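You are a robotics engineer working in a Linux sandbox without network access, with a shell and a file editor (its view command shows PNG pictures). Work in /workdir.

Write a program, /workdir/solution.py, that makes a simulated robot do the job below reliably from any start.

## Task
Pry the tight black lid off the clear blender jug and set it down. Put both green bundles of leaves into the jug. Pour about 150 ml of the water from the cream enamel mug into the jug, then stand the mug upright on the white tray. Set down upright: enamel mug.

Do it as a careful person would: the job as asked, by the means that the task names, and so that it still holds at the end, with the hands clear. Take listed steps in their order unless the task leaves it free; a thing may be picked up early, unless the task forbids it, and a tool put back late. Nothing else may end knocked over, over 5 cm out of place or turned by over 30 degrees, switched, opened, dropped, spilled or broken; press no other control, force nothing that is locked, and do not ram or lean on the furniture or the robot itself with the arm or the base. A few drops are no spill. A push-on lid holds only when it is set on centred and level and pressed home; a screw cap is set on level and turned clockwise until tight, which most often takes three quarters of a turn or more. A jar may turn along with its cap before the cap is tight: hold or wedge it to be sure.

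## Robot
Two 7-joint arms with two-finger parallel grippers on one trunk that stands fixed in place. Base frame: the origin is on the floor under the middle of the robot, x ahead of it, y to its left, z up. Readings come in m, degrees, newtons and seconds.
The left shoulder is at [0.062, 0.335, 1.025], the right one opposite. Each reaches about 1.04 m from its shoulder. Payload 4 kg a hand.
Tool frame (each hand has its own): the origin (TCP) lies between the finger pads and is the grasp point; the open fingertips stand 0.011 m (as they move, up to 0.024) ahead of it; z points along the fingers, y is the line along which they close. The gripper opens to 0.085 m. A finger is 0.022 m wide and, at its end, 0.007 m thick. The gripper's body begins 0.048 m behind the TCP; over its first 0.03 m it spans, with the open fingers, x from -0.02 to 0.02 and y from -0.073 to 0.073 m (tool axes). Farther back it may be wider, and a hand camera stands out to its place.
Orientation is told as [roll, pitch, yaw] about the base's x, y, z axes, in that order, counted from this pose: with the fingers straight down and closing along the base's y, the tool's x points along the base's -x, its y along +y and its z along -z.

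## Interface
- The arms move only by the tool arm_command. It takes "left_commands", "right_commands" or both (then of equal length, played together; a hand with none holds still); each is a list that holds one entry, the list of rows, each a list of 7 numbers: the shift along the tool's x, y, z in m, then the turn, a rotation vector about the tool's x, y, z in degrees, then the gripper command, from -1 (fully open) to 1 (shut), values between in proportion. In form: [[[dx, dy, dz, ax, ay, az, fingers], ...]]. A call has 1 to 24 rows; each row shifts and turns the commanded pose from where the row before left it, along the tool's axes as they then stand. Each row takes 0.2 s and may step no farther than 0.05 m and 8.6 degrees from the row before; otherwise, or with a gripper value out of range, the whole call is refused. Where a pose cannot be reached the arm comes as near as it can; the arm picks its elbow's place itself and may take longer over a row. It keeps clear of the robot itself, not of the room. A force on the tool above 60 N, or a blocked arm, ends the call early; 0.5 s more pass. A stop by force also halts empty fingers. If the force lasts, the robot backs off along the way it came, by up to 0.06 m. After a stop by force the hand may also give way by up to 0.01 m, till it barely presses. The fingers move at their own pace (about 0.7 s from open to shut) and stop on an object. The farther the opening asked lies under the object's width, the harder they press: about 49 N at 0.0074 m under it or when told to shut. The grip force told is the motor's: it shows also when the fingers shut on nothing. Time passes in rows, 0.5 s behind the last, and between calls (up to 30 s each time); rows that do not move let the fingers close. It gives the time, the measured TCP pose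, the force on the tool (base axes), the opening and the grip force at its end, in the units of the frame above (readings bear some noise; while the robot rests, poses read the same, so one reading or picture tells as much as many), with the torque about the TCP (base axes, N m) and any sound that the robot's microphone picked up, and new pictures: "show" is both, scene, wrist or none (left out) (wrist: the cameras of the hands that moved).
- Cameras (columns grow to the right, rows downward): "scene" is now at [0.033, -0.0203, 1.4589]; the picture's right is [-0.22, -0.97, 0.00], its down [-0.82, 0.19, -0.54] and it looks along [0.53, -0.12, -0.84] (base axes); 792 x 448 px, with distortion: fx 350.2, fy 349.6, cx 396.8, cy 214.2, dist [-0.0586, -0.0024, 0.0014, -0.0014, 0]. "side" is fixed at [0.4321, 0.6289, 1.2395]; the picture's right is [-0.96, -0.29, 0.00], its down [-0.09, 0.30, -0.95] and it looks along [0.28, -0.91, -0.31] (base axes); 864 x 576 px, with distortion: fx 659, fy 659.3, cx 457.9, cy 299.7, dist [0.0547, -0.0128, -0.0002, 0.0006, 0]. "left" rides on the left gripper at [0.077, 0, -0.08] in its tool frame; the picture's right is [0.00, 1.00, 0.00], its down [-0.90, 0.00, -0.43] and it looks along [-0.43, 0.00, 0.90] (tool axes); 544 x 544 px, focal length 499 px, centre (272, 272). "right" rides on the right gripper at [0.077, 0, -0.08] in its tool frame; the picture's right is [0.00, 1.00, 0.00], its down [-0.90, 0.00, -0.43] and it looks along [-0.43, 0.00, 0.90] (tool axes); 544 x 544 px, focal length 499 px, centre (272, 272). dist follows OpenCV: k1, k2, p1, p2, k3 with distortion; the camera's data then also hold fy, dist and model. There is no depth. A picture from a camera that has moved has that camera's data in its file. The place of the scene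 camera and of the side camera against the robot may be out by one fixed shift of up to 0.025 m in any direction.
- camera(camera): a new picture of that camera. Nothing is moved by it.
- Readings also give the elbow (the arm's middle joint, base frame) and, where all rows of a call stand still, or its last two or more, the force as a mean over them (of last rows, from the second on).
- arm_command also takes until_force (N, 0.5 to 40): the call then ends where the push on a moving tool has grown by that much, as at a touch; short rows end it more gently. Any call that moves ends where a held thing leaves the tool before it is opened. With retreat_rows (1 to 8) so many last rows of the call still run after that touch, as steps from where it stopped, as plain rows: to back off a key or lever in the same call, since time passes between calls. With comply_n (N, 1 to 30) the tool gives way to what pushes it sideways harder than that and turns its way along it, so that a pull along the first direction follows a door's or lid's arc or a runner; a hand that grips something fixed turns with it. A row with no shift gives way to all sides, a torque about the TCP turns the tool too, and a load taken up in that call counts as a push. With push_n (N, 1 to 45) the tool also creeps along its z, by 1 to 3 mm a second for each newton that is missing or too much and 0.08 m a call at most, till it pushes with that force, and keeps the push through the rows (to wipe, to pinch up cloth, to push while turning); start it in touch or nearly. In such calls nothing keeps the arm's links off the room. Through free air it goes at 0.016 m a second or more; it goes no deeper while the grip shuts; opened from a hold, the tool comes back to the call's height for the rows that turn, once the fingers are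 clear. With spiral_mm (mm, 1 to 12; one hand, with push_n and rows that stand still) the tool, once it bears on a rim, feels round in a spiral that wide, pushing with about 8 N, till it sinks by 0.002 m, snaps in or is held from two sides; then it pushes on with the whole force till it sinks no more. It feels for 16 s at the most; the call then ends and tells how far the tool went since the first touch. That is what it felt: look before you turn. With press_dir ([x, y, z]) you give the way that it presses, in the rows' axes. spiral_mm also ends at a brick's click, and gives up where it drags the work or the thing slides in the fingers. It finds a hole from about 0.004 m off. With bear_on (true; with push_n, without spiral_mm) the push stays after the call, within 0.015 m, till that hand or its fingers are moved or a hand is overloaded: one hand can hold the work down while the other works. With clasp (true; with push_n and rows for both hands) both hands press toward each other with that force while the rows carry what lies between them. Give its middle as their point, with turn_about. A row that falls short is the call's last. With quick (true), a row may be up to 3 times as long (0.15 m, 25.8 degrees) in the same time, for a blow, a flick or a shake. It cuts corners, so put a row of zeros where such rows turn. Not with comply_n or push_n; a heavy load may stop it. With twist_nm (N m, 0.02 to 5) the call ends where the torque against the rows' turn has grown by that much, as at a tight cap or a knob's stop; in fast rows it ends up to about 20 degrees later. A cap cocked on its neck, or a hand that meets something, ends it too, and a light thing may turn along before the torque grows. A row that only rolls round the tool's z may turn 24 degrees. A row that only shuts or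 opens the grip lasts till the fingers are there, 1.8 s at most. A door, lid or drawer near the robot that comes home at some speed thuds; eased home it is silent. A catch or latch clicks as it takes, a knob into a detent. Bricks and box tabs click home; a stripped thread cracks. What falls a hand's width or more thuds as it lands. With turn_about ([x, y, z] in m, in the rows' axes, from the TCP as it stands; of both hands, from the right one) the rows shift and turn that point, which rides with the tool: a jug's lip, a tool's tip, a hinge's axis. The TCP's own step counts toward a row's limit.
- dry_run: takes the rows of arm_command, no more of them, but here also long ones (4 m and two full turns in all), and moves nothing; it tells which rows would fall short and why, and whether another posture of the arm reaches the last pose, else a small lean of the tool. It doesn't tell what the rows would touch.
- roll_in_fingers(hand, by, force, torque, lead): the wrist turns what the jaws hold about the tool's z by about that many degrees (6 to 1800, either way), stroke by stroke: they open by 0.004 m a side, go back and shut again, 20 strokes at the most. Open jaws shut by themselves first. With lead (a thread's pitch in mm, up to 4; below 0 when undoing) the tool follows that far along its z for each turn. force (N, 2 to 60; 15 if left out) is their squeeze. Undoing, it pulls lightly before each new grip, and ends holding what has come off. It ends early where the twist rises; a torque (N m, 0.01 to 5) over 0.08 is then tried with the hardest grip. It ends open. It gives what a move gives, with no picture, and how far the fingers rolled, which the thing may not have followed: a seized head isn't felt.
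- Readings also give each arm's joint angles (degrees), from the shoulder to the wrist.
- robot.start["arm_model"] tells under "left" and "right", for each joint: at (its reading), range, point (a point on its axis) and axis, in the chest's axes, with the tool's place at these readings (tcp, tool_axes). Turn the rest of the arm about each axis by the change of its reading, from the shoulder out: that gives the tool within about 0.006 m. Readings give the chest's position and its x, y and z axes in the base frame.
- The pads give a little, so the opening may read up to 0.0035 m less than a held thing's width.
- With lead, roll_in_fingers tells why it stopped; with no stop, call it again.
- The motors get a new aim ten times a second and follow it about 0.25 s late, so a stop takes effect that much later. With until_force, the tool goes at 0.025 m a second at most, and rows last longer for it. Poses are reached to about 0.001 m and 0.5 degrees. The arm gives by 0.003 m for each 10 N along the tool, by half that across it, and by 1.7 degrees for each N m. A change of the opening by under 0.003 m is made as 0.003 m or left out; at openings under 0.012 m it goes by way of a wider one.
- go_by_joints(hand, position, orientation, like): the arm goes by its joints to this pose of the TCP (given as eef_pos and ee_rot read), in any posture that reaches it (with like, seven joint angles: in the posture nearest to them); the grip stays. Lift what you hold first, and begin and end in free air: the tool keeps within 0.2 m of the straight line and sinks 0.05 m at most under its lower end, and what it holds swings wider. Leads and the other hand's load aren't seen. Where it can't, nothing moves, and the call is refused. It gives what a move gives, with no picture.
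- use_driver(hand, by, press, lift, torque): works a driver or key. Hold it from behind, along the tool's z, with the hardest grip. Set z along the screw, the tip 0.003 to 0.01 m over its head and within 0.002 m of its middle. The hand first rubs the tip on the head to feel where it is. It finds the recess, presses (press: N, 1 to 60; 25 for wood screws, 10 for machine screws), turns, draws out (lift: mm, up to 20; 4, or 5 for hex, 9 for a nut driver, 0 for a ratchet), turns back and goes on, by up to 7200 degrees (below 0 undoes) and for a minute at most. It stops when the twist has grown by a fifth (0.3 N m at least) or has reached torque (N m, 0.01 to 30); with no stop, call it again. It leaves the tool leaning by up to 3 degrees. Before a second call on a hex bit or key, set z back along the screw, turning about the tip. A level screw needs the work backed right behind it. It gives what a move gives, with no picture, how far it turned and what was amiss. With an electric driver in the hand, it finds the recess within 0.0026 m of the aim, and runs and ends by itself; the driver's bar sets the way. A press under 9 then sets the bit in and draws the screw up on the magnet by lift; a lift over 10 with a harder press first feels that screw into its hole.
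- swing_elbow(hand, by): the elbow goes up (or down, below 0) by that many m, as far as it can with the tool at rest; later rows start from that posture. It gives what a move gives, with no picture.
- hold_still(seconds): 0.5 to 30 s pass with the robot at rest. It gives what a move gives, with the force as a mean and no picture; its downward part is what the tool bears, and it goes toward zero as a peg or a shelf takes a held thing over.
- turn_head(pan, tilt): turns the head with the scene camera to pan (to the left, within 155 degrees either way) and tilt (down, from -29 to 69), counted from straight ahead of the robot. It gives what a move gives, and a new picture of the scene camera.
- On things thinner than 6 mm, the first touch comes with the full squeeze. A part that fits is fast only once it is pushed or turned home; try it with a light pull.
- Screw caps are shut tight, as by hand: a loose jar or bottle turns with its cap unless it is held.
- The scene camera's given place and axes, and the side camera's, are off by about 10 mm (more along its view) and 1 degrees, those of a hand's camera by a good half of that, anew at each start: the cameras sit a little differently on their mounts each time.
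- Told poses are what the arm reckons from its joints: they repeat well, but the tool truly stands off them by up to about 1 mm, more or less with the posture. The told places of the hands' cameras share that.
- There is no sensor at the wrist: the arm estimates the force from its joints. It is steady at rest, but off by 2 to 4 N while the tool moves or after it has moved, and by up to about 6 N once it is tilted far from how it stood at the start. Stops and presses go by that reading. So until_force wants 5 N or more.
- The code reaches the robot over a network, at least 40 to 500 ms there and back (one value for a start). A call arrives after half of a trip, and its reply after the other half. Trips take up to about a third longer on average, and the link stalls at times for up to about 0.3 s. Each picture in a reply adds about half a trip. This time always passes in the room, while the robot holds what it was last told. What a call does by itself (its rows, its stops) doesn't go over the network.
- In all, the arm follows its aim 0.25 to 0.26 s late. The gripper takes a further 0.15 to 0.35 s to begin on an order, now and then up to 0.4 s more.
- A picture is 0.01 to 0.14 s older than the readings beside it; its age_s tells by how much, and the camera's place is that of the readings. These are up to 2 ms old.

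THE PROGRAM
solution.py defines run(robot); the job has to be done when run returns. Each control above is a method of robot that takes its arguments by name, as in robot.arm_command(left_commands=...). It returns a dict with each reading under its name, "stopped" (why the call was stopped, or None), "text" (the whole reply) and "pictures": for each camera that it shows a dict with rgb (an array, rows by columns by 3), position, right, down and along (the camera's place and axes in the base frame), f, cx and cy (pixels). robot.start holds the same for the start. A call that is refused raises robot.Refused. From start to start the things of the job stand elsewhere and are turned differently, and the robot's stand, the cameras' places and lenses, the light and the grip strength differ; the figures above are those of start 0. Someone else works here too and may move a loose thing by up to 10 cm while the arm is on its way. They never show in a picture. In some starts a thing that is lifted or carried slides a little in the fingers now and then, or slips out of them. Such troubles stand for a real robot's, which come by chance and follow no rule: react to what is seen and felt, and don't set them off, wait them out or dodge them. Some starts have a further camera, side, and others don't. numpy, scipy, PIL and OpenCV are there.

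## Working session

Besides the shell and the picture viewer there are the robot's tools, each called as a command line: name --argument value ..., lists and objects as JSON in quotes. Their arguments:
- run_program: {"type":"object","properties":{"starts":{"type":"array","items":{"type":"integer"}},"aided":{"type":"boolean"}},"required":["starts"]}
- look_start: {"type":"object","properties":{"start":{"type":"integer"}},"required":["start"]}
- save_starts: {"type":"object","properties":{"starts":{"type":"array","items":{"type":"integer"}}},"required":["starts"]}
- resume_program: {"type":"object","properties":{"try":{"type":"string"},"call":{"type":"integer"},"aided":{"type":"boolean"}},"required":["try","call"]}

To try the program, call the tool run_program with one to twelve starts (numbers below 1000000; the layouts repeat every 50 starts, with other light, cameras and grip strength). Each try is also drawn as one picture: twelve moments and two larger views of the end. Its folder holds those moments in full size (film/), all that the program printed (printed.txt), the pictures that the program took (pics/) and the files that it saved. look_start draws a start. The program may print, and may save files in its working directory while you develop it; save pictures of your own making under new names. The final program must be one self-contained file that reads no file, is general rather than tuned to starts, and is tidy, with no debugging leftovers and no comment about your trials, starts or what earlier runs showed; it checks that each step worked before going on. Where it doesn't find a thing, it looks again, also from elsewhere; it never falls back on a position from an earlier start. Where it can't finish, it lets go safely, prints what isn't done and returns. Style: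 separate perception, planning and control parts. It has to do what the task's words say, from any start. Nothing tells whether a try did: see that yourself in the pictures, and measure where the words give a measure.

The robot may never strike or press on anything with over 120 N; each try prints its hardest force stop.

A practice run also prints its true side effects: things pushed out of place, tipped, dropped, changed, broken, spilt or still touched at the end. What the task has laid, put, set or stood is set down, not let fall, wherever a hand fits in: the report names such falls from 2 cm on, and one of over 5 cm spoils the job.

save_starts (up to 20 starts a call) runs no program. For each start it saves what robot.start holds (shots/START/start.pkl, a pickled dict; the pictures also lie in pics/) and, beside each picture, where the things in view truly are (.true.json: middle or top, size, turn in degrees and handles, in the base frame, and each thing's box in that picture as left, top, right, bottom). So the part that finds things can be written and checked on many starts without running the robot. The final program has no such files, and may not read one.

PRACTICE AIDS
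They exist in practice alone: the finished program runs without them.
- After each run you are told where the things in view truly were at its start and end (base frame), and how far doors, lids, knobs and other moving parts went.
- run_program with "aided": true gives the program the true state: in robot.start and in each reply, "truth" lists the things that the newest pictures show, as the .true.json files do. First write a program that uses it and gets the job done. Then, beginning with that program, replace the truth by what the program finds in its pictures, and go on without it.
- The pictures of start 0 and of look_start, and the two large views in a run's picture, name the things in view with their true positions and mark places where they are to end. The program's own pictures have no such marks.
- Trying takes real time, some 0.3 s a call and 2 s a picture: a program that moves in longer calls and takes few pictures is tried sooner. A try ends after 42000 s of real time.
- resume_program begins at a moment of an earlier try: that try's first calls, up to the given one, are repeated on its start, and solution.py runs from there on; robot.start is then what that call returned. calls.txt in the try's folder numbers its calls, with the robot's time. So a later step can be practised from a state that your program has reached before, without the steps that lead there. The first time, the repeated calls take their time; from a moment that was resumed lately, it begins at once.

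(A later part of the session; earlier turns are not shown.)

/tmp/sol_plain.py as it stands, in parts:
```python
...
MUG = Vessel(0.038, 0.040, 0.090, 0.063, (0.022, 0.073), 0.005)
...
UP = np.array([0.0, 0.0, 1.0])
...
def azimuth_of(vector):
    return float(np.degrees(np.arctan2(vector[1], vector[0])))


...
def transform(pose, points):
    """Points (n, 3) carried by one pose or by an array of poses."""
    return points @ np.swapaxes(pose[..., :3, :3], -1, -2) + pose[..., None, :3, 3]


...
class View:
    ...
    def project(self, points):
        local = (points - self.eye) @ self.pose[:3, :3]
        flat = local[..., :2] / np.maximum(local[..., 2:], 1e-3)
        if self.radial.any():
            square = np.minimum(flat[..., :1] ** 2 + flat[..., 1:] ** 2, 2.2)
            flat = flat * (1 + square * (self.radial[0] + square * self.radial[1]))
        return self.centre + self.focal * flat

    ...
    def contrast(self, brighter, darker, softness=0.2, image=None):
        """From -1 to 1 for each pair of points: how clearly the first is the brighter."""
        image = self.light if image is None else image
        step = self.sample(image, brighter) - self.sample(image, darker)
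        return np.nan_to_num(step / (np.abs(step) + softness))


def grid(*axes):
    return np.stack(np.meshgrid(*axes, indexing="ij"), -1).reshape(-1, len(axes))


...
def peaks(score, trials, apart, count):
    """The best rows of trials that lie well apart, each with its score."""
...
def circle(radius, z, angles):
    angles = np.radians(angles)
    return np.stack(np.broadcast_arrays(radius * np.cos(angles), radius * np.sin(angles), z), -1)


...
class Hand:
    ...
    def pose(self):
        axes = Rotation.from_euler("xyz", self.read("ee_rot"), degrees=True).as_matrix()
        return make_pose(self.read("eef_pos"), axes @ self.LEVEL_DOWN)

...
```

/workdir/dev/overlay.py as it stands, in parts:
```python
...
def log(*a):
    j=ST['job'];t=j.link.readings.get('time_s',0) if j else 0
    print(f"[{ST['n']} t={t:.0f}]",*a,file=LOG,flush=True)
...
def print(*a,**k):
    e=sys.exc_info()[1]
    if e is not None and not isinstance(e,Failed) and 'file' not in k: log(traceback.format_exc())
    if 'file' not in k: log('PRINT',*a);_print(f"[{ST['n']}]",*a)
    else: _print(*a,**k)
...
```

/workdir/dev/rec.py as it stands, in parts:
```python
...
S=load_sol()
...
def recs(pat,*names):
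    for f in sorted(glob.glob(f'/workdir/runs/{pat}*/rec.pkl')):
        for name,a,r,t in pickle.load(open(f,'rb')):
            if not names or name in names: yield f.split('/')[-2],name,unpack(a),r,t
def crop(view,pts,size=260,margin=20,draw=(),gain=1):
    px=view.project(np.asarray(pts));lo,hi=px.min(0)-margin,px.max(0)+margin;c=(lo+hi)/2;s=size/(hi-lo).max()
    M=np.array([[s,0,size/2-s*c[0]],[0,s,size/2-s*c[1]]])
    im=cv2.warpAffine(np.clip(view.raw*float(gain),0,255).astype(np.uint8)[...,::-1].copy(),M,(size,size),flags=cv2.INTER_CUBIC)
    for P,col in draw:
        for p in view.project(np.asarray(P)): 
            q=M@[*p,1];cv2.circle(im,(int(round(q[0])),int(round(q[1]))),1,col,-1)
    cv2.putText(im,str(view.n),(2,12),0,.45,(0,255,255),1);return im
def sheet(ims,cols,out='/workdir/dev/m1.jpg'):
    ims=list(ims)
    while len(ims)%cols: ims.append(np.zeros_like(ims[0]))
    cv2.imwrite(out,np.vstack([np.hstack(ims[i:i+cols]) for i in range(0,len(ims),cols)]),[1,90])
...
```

```bash
cd /workdir; cat > dev/wt2.py <<'E'
import sys;sys.path.insert(0,'/workdir/dev')
from rec import *
ims=[]
for run,name,a,r,t in recs('046_start50','find_water'):
    v,mug=a
    if v.n not in (209,217,225): continue
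    lip=S.transform(mug,S.MUG.height*S.UP[None])[0];ax=v.pose[:3,0]
    bl=np.log(v.rgb[...,2]/v.rgb[...,0]);out=S.circle(1,0,S.azimuth_of(lip-v.eye)+np.arange(-135,136,3))
    lv=np.arange(0,.04,.0004);sw=np.arange(-20,20.1,.25);tr=S.grid(lv,sw)
    R=S.Rotation.from_rotvec(tr[:,1:]*ax,degrees=True);mid=(lip-(S.MUG.height-tr[:,:1])*R.apply(mug[:3,2]))[:,None]
    c=v.contrast(mid+(S.MUG_BORE-.0008)*out,mid+(S.MUG_BORE+.0008)*out,.04,bl).mean(1)
    for p,s in S.peaks(lambda x:c[:len(x)] if len(x)==len(c) else None,tr,1,0) if 0 else []: pass
    C=c.reshape(len(lv),len(sw));i=np.argmax(c);print(v.n,'best',tr[i],c[i],'ml',4254*(tr[i,0]-.003),'found',r[0],r[2])
    ims.append(cv2.resize(cv2.applyColorMap(np.uint8(np.clip(C*400,0,255)),cv2.COLORMAP_JET),(330,330),interpolation=0))
    rim=S.transform(mug,S.circle(.04,.0885,np.arange(0,360,10)))
    v2=v;ims.append(crop(v,rim,330,8,[(rim,(0,0,255)),(mid[i]+S.MUG_BORE*out[::3],(0,255,0))],1.5))
    px=v.project(rim);lo,hi=np.clip(px.min(0),0,543).astype(int),np.clip(px.max(0),0,543).astype(int)
    ims.append(cv2.resize(cv2.applyColorMap(np.uint8(np.clip((bl[lo[1]:hi[1],lo[0]:hi[0]]+.6)*350,0,255)),cv2.COLORMAP_JET),(330,330)))
sheet(ims,3)
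E
python3 dev/wt2.py
```

```text
209 best [0.0224 6.25  ] 0.45089063 ml 82.5276 found 87.64209096506731 0.38012043423652647
217 best [0.0224 2.5   ] 0.41023535 ml 82.5276 found 88.49298505210677 0.34641941251564023
225 best [0.0208 0.75  ] 0.4395065 ml 75.72120000000001 found 74.02778557243549 0.3403383516197204
```

View /workdir/dev/m1.jpg

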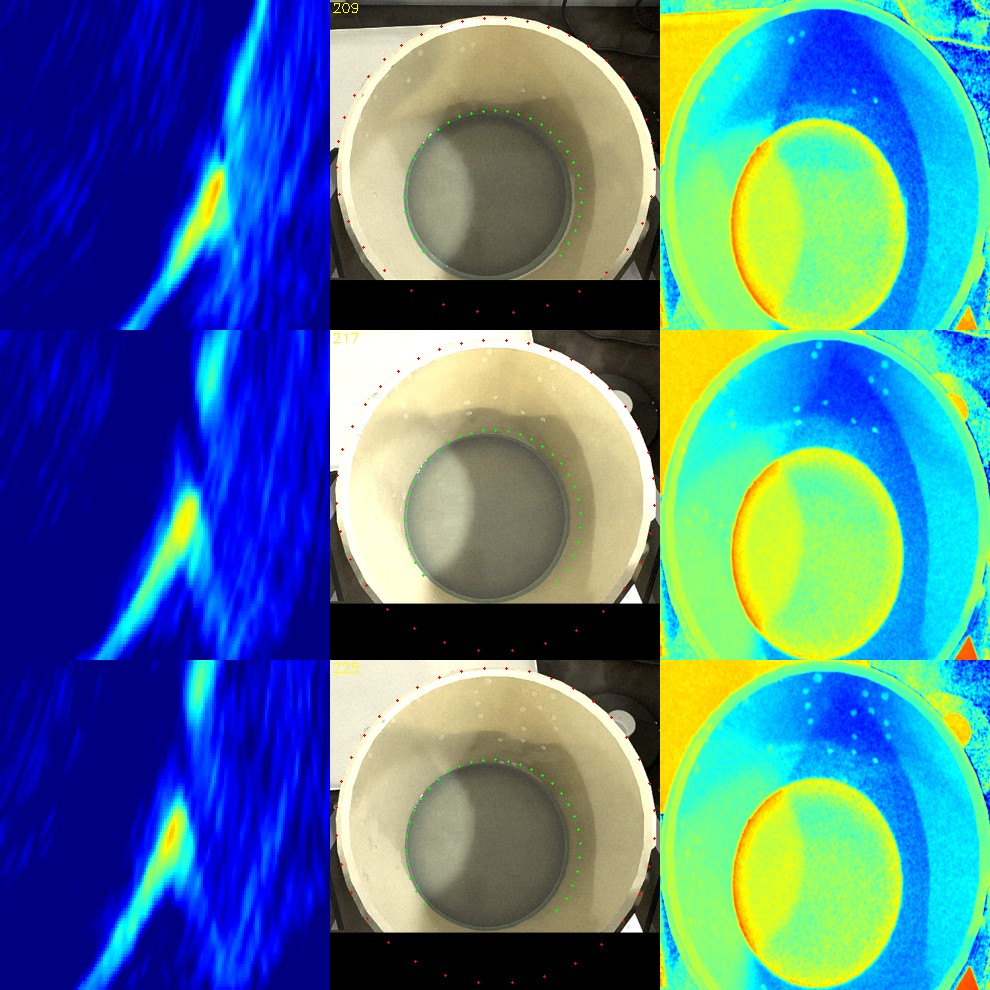

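```bash
cd /workdir; wc -l src/*.py; cat src/a_head.py; cat src/e_task.py
```

```text
    84 src/a_head.py
    94 src/b_geom.py
   406 src/c_perc.py
   308 src/d_plan.py
   445 src/e_task.py
   212 src/f_ctrl.py
   300 src/g_base.py
   486 src/h_job.py
  2335 total
"""Pry the lid off a blender jug, put two bundles of leaves in, pour in 150 ml of water
and stand the mug on the tray.

Parts, in order: dimensions, geometry, perception, planning, control, the job.
Lengths are in metres and angles in degrees. A pose is a 4 x 4 matrix in the base frame.
"""
import itertools
from contextlib import suppress
from dataclasses import dataclass, field, replace
from functools import partial

import cv2
import numpy as np
from scipy import ndimage
from scipy.optimize import brentq, least_squares
from scipy.spatial import cKDTree
from scipy.spatial.transform import Rotation

# ======================================================================================
# Dimensions
# ======================================================================================


@dataclass(frozen=True)
class Vessel:
    """A round vessel. Its frame is at its foot, with x toward the handle."""
    foot_r: float
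    rim_r: float
    height: float
    handle_r: float            # from the axis to the middle of the handle's upright bar
    handle_z: tuple            # heights of the handle's lower and upper bar
    bar_r: float
    wall: float = 0.003

    @property
    def bars(self):
        low, high = self.handle_z
        corners = np.array([(self.foot_r, 0, low), (self.handle_r, 0, low),
                            (self.handle_r, 0, high), (self.rim_r + 0.008, 0, high)])
        return list(zip(corners, corners[1:]))


JUG = Vessel(0.043, 0.0585, 0.185, 0.093, (0.048, 0.162), 0.0075)
MUG = Vessel(0.038, 0.040, 0.090, 0.063, (0.022, 0.073), 0.005)
JUG_FLOOR = 0.022              # with the blades
MUG_FLOOR, MUG_BORE = 0.003, 0.0368
WATER_ML, WATER_TOLERANCE = 150.0, 10.0

LID_R, LID_PLATE, LID_HEIGHT = 0.061, 0.012, 0.036
KNOB_R, KNOB_TOP_R = 0.0195, 0.018
BUNDLE_LENGTH, BUNDLE_R = 0.15, 0.021
LONE_BUNDLE_TOP = JUG_FLOOR + BUNDLE_LENGTH    # as high as a single bundle can stand in the jug

COUNTER_Z, COUNTER_DEPTH = 0.76, 0.47
OVEN_FRONT, OVEN_BACK = 0.08, 0.44             # behind the counter's front edge
TRAY_HALF, TRAY_FLOOR_Z, TRAY_RIM_Z = np.array([0.19, 0.12]), 0.764, 0.776
BOX_HALF, BOX_TOP_Z = np.array([0.13, 0.09]), 0.83

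FULL_OPENING = 0.085
PAD_CORNERS = ((-0.007, 0.0), (0.009, 0.0))    # (x, z from the tip) of its innermost and top points
PAD_EDGE_X = -0.011
CAMERA_PLACE, CAMERA_DIP = np.array([0.077, 0.0, -0.08]), 25.5
UP = np.array([0.0, 0.0, 1.0])


class Failed(Exception):
    """A step could not be done."""


class Refused(Failed):
    """The robot did not take a call."""


class NoWay(Failed):
    """An arm has no free way to where it should go."""


class Missing(Failed):
    """A thing was not found."""


class Slipped(Failed):
    """A held thing left the fingers."""



# ======================================================================================
# Planning: the world's model, grips and paths
# ======================================================================================

BODY = [Box.between([-0.25, -0.5, 0], [0.25, 0.5, 0.77]),
        Rod(np.array([-0.03, 0, 0.7]), np.array([-0.03, 0, 1.5]), 0.09)]
KNOB_OPENING, HANDLE_OPENING, BUNDLE_OPENING, RIM_OPENING = 0.062, 0.042, 0.055, 0.02
BUNDLE_GRIP = 0.024            # from the bundle's middle to the grip
CARRY_Z = COUNTER_Z + 0.09     # the lid and the mug are carried across at least this high
PLACING_GAP = 0.012            # a way for setting a thing down ends this far over its place
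LIP_PAST_AXIS = 0.018          # so that what runs back along the mug's wall drips into the jug too
STEEPEST_POUR = 85.0
POUR_LAG = 2.0                 # water stands a little over the lip before it runs


def handle_solids(vessel, pose):
    return [Rod(*transform(pose, np.array(bar)), vessel.bar_r) for bar in vessel.bars]


def wall_solid(vessel, pose):
    half = vessel.wall / 2
    profile = np.array([(vessel.foot_r, 0), (vessel.rim_r, vessel.height)]) + (-half, pose[2, 3] - half)
    return Lathe(pose[:2, 3], Rod(*profile, half))


def core_solid(vessel, pose):
    return Rod(*transform(pose, np.outer([0.04, vessel.height - 0.045], UP)), vessel.foot_r)


def lid_solids(pose):
    z = pose[2, 3]
    return [Lathe(pose[:2, 3], Rod(np.array([0, z + 0.005]), np.array([LID_R - 0.005, z + 0.003]), 0.005)),
            Rod(*transform(pose, np.outer([0.012, 0.022], UP)), KNOB_R)]


def bundle_solid(pose):
    ends = np.outer([-1, 1], [BUNDLE_LENGTH / 2 - 0.022, 0, 0])
    return Rod(*transform(pose, ends), BUNDLE_R - 0.003)


def ring_of_balls(radius, z, size, count):
    centres = circle(radius - size, z, np.arange(count) * 360 / count)
    return np.column_stack([centres, np.full(count, size)])


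def vessel_balls(vessel):
    levels = np.linspace(0.008, vessel.height - 0.008, round(vessel.height / 0.035) + 1)
    radii = np.interp(levels, [0, vessel.height], [vessel.foot_r, vessel.rim_r]) + 0.001
    rings = [ring_of_balls(radius, z, min(z, vessel.height - z, 0.025), 14 if z in levels[[0, -1]] else 7)
             for radius, z in zip(radii, levels)]
    handle = [(*point, vessel.bar_r + 0.001) for bar in vessel.bars for point in np.linspace(*bar, 4)[1:]]
    return np.vstack([*rings, handle])


JUG_BALLS, MUG_BALLS = vessel_balls(JUG), vessel_balls(MUG)
LID_BALLS = np.vstack([ring_of_balls(LID_R + 0.002, 0.008, 0.008, 20), ring_of_balls(0.035, 0.012, 0.012, 5)])
BUNDLE_BALLS = np.array([(x, 0, 0, BUNDLE_R) for x in np.linspace(-0.056, 0.056, 6)])


@dataclass
class World:
    """What is known of the room, and the poses of the things that no hand holds."""
    front: float = 0.5
    oven_side: float = -0.44
    surveyed: bool = False
    tray: np.ndarray = None
    box: np.ndarray = None
    jug: np.ndarray = None
    mug: np.ndarray = None
    lid: np.ndarray = None     # once it lies apart from the jug
    lid_on: bool = True
    bundles: list = field(default_factory=list)
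    leaves: np.ndarray = field(default_factory=lambda: np.zeros((0, 3)))     # in the jug's frame

    @property
    def seated_lid(self):
        return shifted(self.jug, JUG.height * UP)

    @property
    def low_leaves(self):
        return self.leaves[self.leaves[:, 2] < LONE_BUNDLE_TOP]

    def solids(self, *without):
        return [solid for name, solids in self.parts().items() if not name.startswith(without)
                for solid in solids]

    def parts(self):
        front, side, wall = self.front, self.oven_side, self.front + COUNTER_DEPTH
        parts = {
            "counter": [Box.between([front, -2, 0], [2, 2, COUNTER_Z]),
                        Box.between([front - 0.045, -2, 0], [2, 2, COUNTER_Z - 0.04])],
            "wall": [Box.between([wall - 0.022, -2, 0], [2, 2, 3]),
                     Box.between([wall - 0.06, side, 0], [2, side + 0.3, 0.95])],
            "oven": [Box.between([front + OVEN_FRONT, -2, 0], [2, side, 1.26]),
                     Box.between([front + 0.03, -2, 1.1], [2, side - 0.02, 1.17])]}
        if not self.surveyed:
            parts["unknown"] = [Box.between([front, -2, 0], [2, 2, 0.99])]
        if self.tray is not None:
            corners = transform(self.tray, np.array([(1, 1, 0), (1, -1, 0), (-1, -1, 0), (-1, 1, 0)])
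                                * [*TRAY_HALF - 0.004, 0] + 0.008 * UP)
            parts["tray"] = [Box(self.tray, np.array([*TRAY_HALF, 0]))] + [
                Rod(corners[index - 1], corners[index], 0.004) for index in range(4)]
        if self.box is not None:
            parts["box"] = [Box(self.box, np.array([*BOX_HALF, BOX_TOP_Z - COUNTER_Z]))]
        for name, vessel, pose in (("jug", JUG, self.jug), ("mug", MUG, self.mug)):
            if pose is not None:
                parts[f"{name} wall"] = [wall_solid(vessel, pose)]
                parts[f"{name} inside"] = [core_solid(vessel, pose)]
                parts[f"{name} handle"] = handle_solids(vessel, pose)
        if self.jug is not None and self.lid_on:
            parts["jug lid"] = lid_solids(self.seated_lid)
        if self.jug is not None and len(self.low_leaves):
            leaves = self.low_leaves if self.bundles else self.leaves
            parts["jug leaves"] = [Cloud(transform(self.jug, leaves), 0.003)]
        if self.lid is not None:
            parts["lid"] = lid_solids(self.lid)
        parts["bundles"] = [bundle_solid(pose) for pose in self.bundles]
        return parts

    def inside_tray(self, points):
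        """How far points lie within the tray's outline; below zero outside it."""
        return -Box(self.tray, np.array([*TRAY_HALF, 1])).distance(np.atleast_2d(points))

    def on_surface(self, point):
        return at_height(point, TRAY_FLOOR_Z if self.inside_tray(at_height(point, 1)) > 0 else COUNTER_Z)

    def settled(self, pose):
        """A pose as it would be if the thing stood on the surface under it."""
        return standing_pose(self.on_surface(pose[:3, 3]), azimuth_of(pose[:3, 0]))

    def level_spots(self, radius):
        """Points where a foot of this radius stands wholly on the counter or on the tray."""
        spots = grid(self.front + np.arange(radius + 0.02, COUNTER_DEPTH - radius - 0.04, 0.015),
                     np.arange(self.oven_side + radius + 0.02, 0.4, 0.015), [COUNTER_Z])
        inside = self.inside_tray(spots)
        spots[inside > 0, 2] = TRAY_FLOOR_Z
        cords = ((spots[:, 0] + radius > self.front + COUNTER_DEPTH - 0.11)
                 & (spots[:, 1] - radius < self.oven_side + 0.25))
        return spots[((inside > radius + 0.025) | (inside < -radius - 0.012)) & ~cords]

    def room_for(self, balls, poses, *without):
        """Clearance of a thing at each of the poses from all but what it stands on."""
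        return clearance_along(poses[:, None], balls, self.solids("counter", "tray", *without))


def grip_at(point, axes, width, depth):
    """The tool's pose that has the point between its pads, depth behind the fingertips."""
    return make_pose(point - (fingertip_reach(width) - depth) * axes[:, 2], axes)


def approach(grips, distance):
    """Options that come along the fingers to each of the grips."""
    return [replace(grip, keys=[backed_off(grip.keys[0], distance), *grip.keys]) for grip in grips]


def look_options(target, distances, dips, azimuth=None):
    """Poses that put the target in the middle of the hand's picture; the first values are best."""
    options = []
    for distance, dip, toward in itertools.product(distances, dips, range(-90, 91, 15)):
        axes = tool_axes(toward, dip - CAMERA_DIP + 4)
        eye = target - distance * heading(toward, dip)
        cost = abs(dip - dips[0]) / 30 + 5 * abs(distance - distances[0])
        options.append(Option([make_pose(eye - axes @ CAMERA_PLACE, axes)],
                              cost + (0 if azimuth is None else abs(toward - azimuth) / 60)))
    return options


def knob_grips(lid):
    grips = []
    for azimuth, dip in itertools.product(range(-120, 121, 15), (62, 75, 88, 50, 40)):
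        depth = (0.015 - 0.011 * np.cos(np.radians(dip))) / np.sin(np.radians(dip))
        pose = grip_at(lid[:3, 3] + (LID_PLATE + 0.018) * UP, tool_axes(azimuth, dip), 2 * KNOB_R, depth)
        grips.append(Option([pose], max(62 - dip, 0) / 40))
    return grips


def lid_lifts(lid):
    """Take the lid by its knob and raise it."""
    return [replace(grip, keys=[*grip.keys, shifted(grip.keys[1], 0.05 * UP)])
            for grip in approach(knob_grips(lid), 0.07)]


def lid_pries(lid):
    """Take the lid by its knob and lever it up about its edge on either side of the fingers."""
    options = []
    for option, side in itertools.product(approach(knob_grips(lid), 0.07), (1, -1)):
        hover, grip = option.keys
        across = side * grip[:3, 1]
        tipping, pivot = turn(np.cross(across, UP), 12), lid[:3, 3] - LID_R * across
        levered = make_pose(pivot + tipping @ (grip[:3, 3] - pivot) + 0.014 * UP, tipping @ grip[:3, :3])
        options.append(Option([hover, grip, levered, shifted(levered, 0.02 * UP)], option.cost))
    return options


def handle_grips(jug):
    grips, inward = [], azimuth_of(jug[:3, 0]) + 180
    for swing, dip, z in itertools.product(range(-90, 91, 15), (20, 35, 10), (0.09, 0.11)):
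        bar = transform(jug, np.array([(JUG.handle_r, 0, z)]))[0]
        pose = grip_at(bar, tool_axes(inward + swing, dip), 2 * JUG.bar_r, 0.015)
        grips.append(Option([pose], (swing / 90) ** 2 + abs(dip - 20) / 50 + 5 * (z - 0.09)))
    return grips


def rim_grips(jug):
    """Pinches on the jug's wall from above, leaning as the wall does."""
    grips, lean = [], np.degrees(np.arctan2(JUG.rim_r - JUG.foot_r, JUG.height))
    for azimuth, side, dip in itertools.product(range(-135, 136, 15), (-90, 90), (85, 70, 58, 46)):
        outward = heading(azimuth + side)
        axes = turn(np.cross(UP, outward), lean) @ tool_axes(azimuth, dip)
        point = jug[:3, 3] + (JUG.rim_r - 0.002) * outward + (JUG.height - 0.008) * UP
        grips.append(Option([grip_at(point, axes, JUG.wall, 0.012)], (85 - dip) / 80))
    return grips


def mug_grips(mug):
    """Grips across the mug's body, as deep as the palm allows, reached from the side."""
    grips = []
    for azimuth, dip in itertools.product(range(-120, 91, 8), (15, 30, 45, 60, 75)):
        under_rim = (0.0475 - MUG.rim_r * np.cos(np.radians(dip))) / np.sin(np.radians(dip))
        pose = grip_at(mug[:3, 3] + (MUG.height - under_rim) * UP, tool_axes(azimuth, dip), 0.079, 0.010)
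        for slope in {dip, 15}:
            hover = shifted(pose, -0.085 * heading(azimuth, slope))
            grips.append(Option([hover, pose], ((dip - 15) / 35) ** 2 + (slope - 15) / 100))
    return grips


def bundle_grips(bundle):
    """Grips across a bundle, a little off its middle, with the camera on either side.

    Each option's detail is the bundle's pose in the tool's frame, with x to its longer end."""
    grips, fingertips = [], hand_balls(2 * BUNDLE_R)
    fingertips = fingertips[fingertips[:, 2] > 0]
    for end, flip, roll, dip in itertools.product((0, 180), (0, 180), (0, -10, 10, -20, 20, -30, 30),
                                                  (60, 45, 75, 90, 33)):
        azimuth = azimuth_of(bundle[:3, 0]) + end
        rolled = turn(heading(azimuth), roll)
        pose = grip_at(bundle[:3, 3] - BUNDLE_GRIP * heading(azimuth),
                       rolled @ tool_axes(azimuth, dip) @ turn(UP, flip), 2 * BUNDLE_R, 0.017)
        lowest = (transform(pose, fingertips[:, :3])[:, 2] - fingertips[:, 3]).min()
        too_low = max(bundle[2, 3] - BUNDLE_R + 0.003 - lowest, 0)
        pose = shifted(pose, too_low / rolled[2, 2] * rolled[:, 2])
        held = np.linalg.inv(pose) @ make_pose(bundle[:3, 3], rolled @ turn(UP, azimuth))
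        hover = shifted(backed_off(pose, 0.045), 0.05 * rolled[:, 2])
        grips.append(Option([hover, pose], (roll / 20) ** 2 + abs(dip - 52) / 60, held))
    return grips


def fitting_grips(world, bundle):
    """Those grips whose fingers miss the other bundle; the detail is (bundle, held pose)."""
    grips = bundle_grips(bundle)
    room = clearance_along(densify(np.array([grip.keys for grip in grips]), 0.012, 8),
                           hand_balls(BUNDLE_OPENING),
                           [bundle_solid(pose) for pose in world.bundles if pose is not bundle])
    return [Option(grip.keys, grip.cost + 0.7 * shortfall(gap, 0.006), (bundle, grip.detail))
            for grip, gap in zip(grips, room) if gap > -0.006]


def free_side(world):
    """The direction from the jug's axis to where the leaves in it leave the most room."""
    azimuths, depths = np.arange(0, 360, 10), np.linspace(0, 0.06, 4)
    spots = circle(0.025, JUG.height - depths[:, None], azimuths)
    room = cKDTree(world.low_leaves).query(spots)[0].sum(axis=0)
    return world.jug[:3, :3] @ heading(azimuths[np.argmax(room)])


def insertion_options(world, held):
    """Ways to lower a held bundle into the jug, longer end first.

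    It is leant on the wall: the first on the far one, the second across from the first."""
    options, side = [], free_side(world) if len(world.low_leaves) else None
    for azimuth, top_z in itertools.product(range(-120, 121, 15), np.arange(0.01, 0.11, 0.008)):
        outward, entry, lean = (heading(azimuth), 0.012, 7) if side is None else (side, 0.02, 3)
        hanging = np.column_stack([-UP, heading(azimuth - 90), -heading(azimuth)])
        mouth = make_pose(world.jug[:3, 3] + JUG.height * UP, turn(np.cross(UP, outward), lean) @ hanging)
        above = shifted(mouth, entry * outward + (BUNDLE_LENGTH / 2 + 0.02) * UP)
        deep = shifted(mouth, 0.022 * outward + (top_z - BUNDLE_LENGTH / 2) * UP)
        options.append(Option([pose @ np.linalg.inv(held) for pose in (above, deep)], 25 * top_z))
    return options


def jug_paths(world, target):
    """Low ways for the jug to a target, as (cost, key poses), that keep clear of the rest.

    A thing that the jug all but touches at either end may be passed as closely as that."""
    source, solids = world.jug, world.solids("jug", "counter", "tray")
    change = wrap(azimuth_of(target[:3, 0]) - azimuth_of(source[:3, 0]))
    grace = [max(0.002 - clearance_along(np.array([source, target]), JUG_BALLS, [solid]), 0)
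             for solid in solids]
    paths = []
    for lift, share, aside in itertools.product((0.008, 0.024, 0.06), (0.5, 0, 1), (0, 0.05)):
        z = max(source[2, 3], target[2, 3]) + lift
        middle = at_height(source[:3, 3] + target[:3, 3], 2 * z) / 2 + [0, aside, 0]
        keys = [make_pose(at_height(source[:3, 3], z), source[:3, :3]),
                make_pose(middle, turn(UP, share * change) @ source[:3, :3]),
                make_pose(at_height(target[:3, 3], z), target[:3, :3])]
        way = densify(np.array(keys), 0.015, 8)
        room = min(clearance_along(way, JUG_BALLS, world.parts()["tray"]) - 0.003,
                   *(clearance_along(way, JUG_BALLS, [solid]) + extra for solid, extra in zip(solids, grace)))
        if room > 0:
            paths.append((10 * lift + 6 * aside + shortfall(room, 0.01) + 0.1 * (share != 0.5),
                          [source, *keys, target]))
    return sorted(paths, key=lambda path: path[0])[:2]


def carry_options(world, grips, opening, target):
    """Take the jug by one of the grips, carry it to the target, and draw back.

    If need be, the fingers may brush leaves that stand out of it."""
    grips = approach(grips, 0.07)
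    ways, fingers = densify(np.array([grip.keys for grip in grips]), 0.008, 8), hand_balls(opening)
    room = clearance_along(ways, fingers, world.solids("jug wall", "jug inside", "jug lid", "jug leaves"))
    brushing = shortfall(clearance_along(ways, fingers, world.parts().get("jug leaves", [])), 0.008)
    options = []
    for (cost, path), index in itertools.product(jug_paths(world, target),
                                                 np.flatnonzero((room > 0) & (brushing < 2.2))):
        hover, grip = grips[index].keys
        keys = [pose @ np.linalg.inv(world.jug) @ grip for pose in path]
        options.append(Option([hover, *keys, backed_off(keys[-1], 0.07)],
                              cost + grips[index].cost + 2 * (shortfall(room[index], 0.01) + brushing[index]),
                              target))
    return options


def near_home(home):
    """Poses that count as the jug's own place, the nearest first."""
    return [make_pose(home[:3, 3] + offset, turn(UP, change) @ home[:3, :3])
            for offset in ([0, 0.004, 0], [-0.008, 0.015, 0]) for change in (0, -15, 15)]


def work_places(world, shoulder):
    """Poses for the jug within easy reach of this shoulder, the likeliest first."""
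    here, yaw = world.jug[:3, 3], azimuth_of(world.jug[:3, 0])
    places = []
    for spot, change in itertools.product([here, *world.level_spots(JUG.foot_r)[::2]], range(-120, 121, 20)):
        reach, travel = distance_2d(spot, shoulder), distance_2d(spot, here)
        facing = wrap(yaw + change - azimuth_of(shoulder - spot))
        if reach < 0.9 and abs(facing) < 110 and travel < 0.45:
            places.append((8 * max(reach - 0.78, 0) + (facing / 75) ** 2 + (change / 110) ** 2 + 2 * travel
                           + 0.8 * (spot[2] > here[2]) + 0.7 * bool(travel or change),
                           standing_pose(spot, yaw + change)))
    poses = np.array([pose for _, pose in places]).reshape(-1, 4, 4)
    room = world.room_for(JUG_BALLS, poses, "jug")
    cost = np.array([cost for cost, _ in places]) + shortfall(room, 0.05)
    chosen = []
    for index in np.argsort(cost):
        apart = (distance + angle / 700 for distance, angle in (separation(poses[index], pose) for pose in chosen))
        if (room[index] > 0.01 or np.allclose(poses[index], world.jug)) and all(gap > 0.04 for gap in apart):
            chosen.append(poses[index])
            yield poses[index]


def placing_options(start, held, places, turns):
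    """Carry a thing upright to just over one of the places, given as (cost, point).

    The last key is where the hand draws back to."""
    thing, options = start @ held, []
    raised = make_pose(at_height(thing[:3, 3], max(thing[2, 3], CARRY_Z)), thing[:3, :3])
    for (cost, point), change in itertools.product(places, turns):
        over = standing_pose(at_height(point, raised[2, 3]), azimuth_of(thing[:3, 0]) + change)
        low = make_pose(point + PLACING_GAP * UP, over[:3, :3])
        keys = [pose @ np.linalg.inv(held) for pose in (raised, over, low)]
        options.append(Option([start, *keys, backed_off(keys[-1], 0.07)], cost + abs(change) / 150, point))
    return options


def off_the_way(world, home, spots):
    """How far spots are from the ground that the jug covers, now and on its way home."""
    return Rod(world.jug[:3, 3], home[:3, 3] + 1e-6, JUG.rim_r).distance(spots)


def lid_places(world, home):
    """Free spots for the lid, out of the jug's way, and off the tray if possible."""
    spots = world.level_spots(LID_R - 0.01)
    room = world.room_for(LID_BALLS, np.array([make_pose(spot) for spot in spots]), "lid")
    way = off_the_way(world, home, spots) - LID_R
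    cost = (shortfall(room, 0.04) + 2 * shortfall(way, 0.05) + 2 * (spots[:, 2] > COUNTER_Z)
            + 2 * np.linalg.norm(spots - world.jug[:3, 3], axis=1)
            + 3 * np.clip(spots[:, 1] - world.jug[1, 3], 0, 1))
    return [(cost[index], spots[index]) for index in np.argsort(cost) if min(room[index], way[index]) > 0.008]


def lies_well(world, home):
    """Whether the lid lies on one of the free spots."""
    return any(np.linalg.norm(spot - world.lid[:3, 3]) < 0.012 for _, spot in lid_places(world, home))


def mug_places(world, home):
    """Spots on the tray: well inside it, well over the counter and out of the jug's way first."""
    spots = world.level_spots(MUG.rim_r)
    spots = spots[spots[:, 2] > COUNTER_Z]
    cost = (2 * shortfall(world.inside_tray(spots), 0.1) + 2 * shortfall(spots[:, 0] - world.front, 0.14)
            + 3 * shortfall(off_the_way(world, home, spots), 0.16) + 0.5 * np.abs(spots[:, 1] - 0.3))
    return list(zip(cost, spots))


def water_kept(tilt):
    """Millilitres that the mug can hold at this tilt."""
    from_lip = (np.arange(200) + 0.5) * MUG_BORE / 100
    depth = np.clip(MUG.height - MUG_FLOOR - from_lip * np.tan(np.radians(tilt)), 0, None)
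    return 1e6 * np.sum(depth * 2 * np.sqrt(from_lip * (2 * MUG_BORE - from_lip))) * MUG_BORE / 100


def tilt_keeping(millilitres):
    millilitres = np.clip(millilitres, water_kept(STEEPEST_POUR), water_kept(0))
    return brentq(lambda tilt: water_kept(tilt) - millilitres, 0, STEEPEST_POUR)


@dataclass
class Pour:
    """Tipping the mug toward an azimuth, with its lip kept close over a point of the jug's mouth."""
    point: np.ndarray
    azimuth: float
    mug_yaw: float
    held: np.ndarray

    def tool_pose(self, tilt):
        toward = heading(self.azimuth)
        tipping = turn(np.cross(UP, toward), tilt)
        drop = min(MUG.height * np.cos(np.radians(tilt)), 0.04 / np.tan(np.radians(max(tilt, 1))))
        foot = self.point + drop * UP - tipping @ (MUG.rim_r * toward + MUG.height * UP)
        return make_pose(foot, tipping @ turn(UP, self.mug_yaw)) @ np.linalg.inv(self.held)


def pour_options(world, start, held, tilt):
    """Carry the mug from the tool's pose start to over the jug, tip it by tilt and right it.

    Fingers, and leaves that stand out of the jug, lead water astray: it best runs clear of both."""
    jug, mug, options = world.jug, start @ held, []
    sticking_out = transform(jug, world.leaves[world.leaves[:, 2] > JUG.height + 0.004])
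    pointing = azimuth_of(np.cross(UP, start[:3, 1]))
    handle = azimuth_of(mug[:3, 0]) - pointing
    for azimuth, lip, height in itertools.product(range(-105, 31, 15), (0, 25, -25, 45, -45, 65, -65, 90, -90),
                                                  (0.004, 0.012, 0.02, 0.03, 0.04, 0.052, 0.07)):
        aim = LIP_PAST_AXIS * heading(azimuth + lip) + 0.01 * (lip / 90) ** 2 * heading(azimuth)
        pour = Pour(jug[:3, 3] + aim + (JUG.height + height) * UP, azimuth + lip, azimuth + handle, held)
        keys = [pour.tool_pose(angle) for angle in (0, 25, 50, max(tilt, 51))]
        raised = make_pose(at_height(start[:3, 3], max(start[2, 3], keys[0][2, 3])), start[:3, :3])
        stream = pour.point + 0.008 * heading(pour.azimuth)
        room = np.hypot(*(sticking_out - stream)[:, :2].T).min(initial=1)
        if abs(wrap(lip - handle)) > 50:
            options.append(Option([start, raised, *keys, keys[1], keys[0]],
                                  30 * height + (lip / 90) ** 2 + 1.5 * shortfall(room, 0.015), pour))
    return options
```

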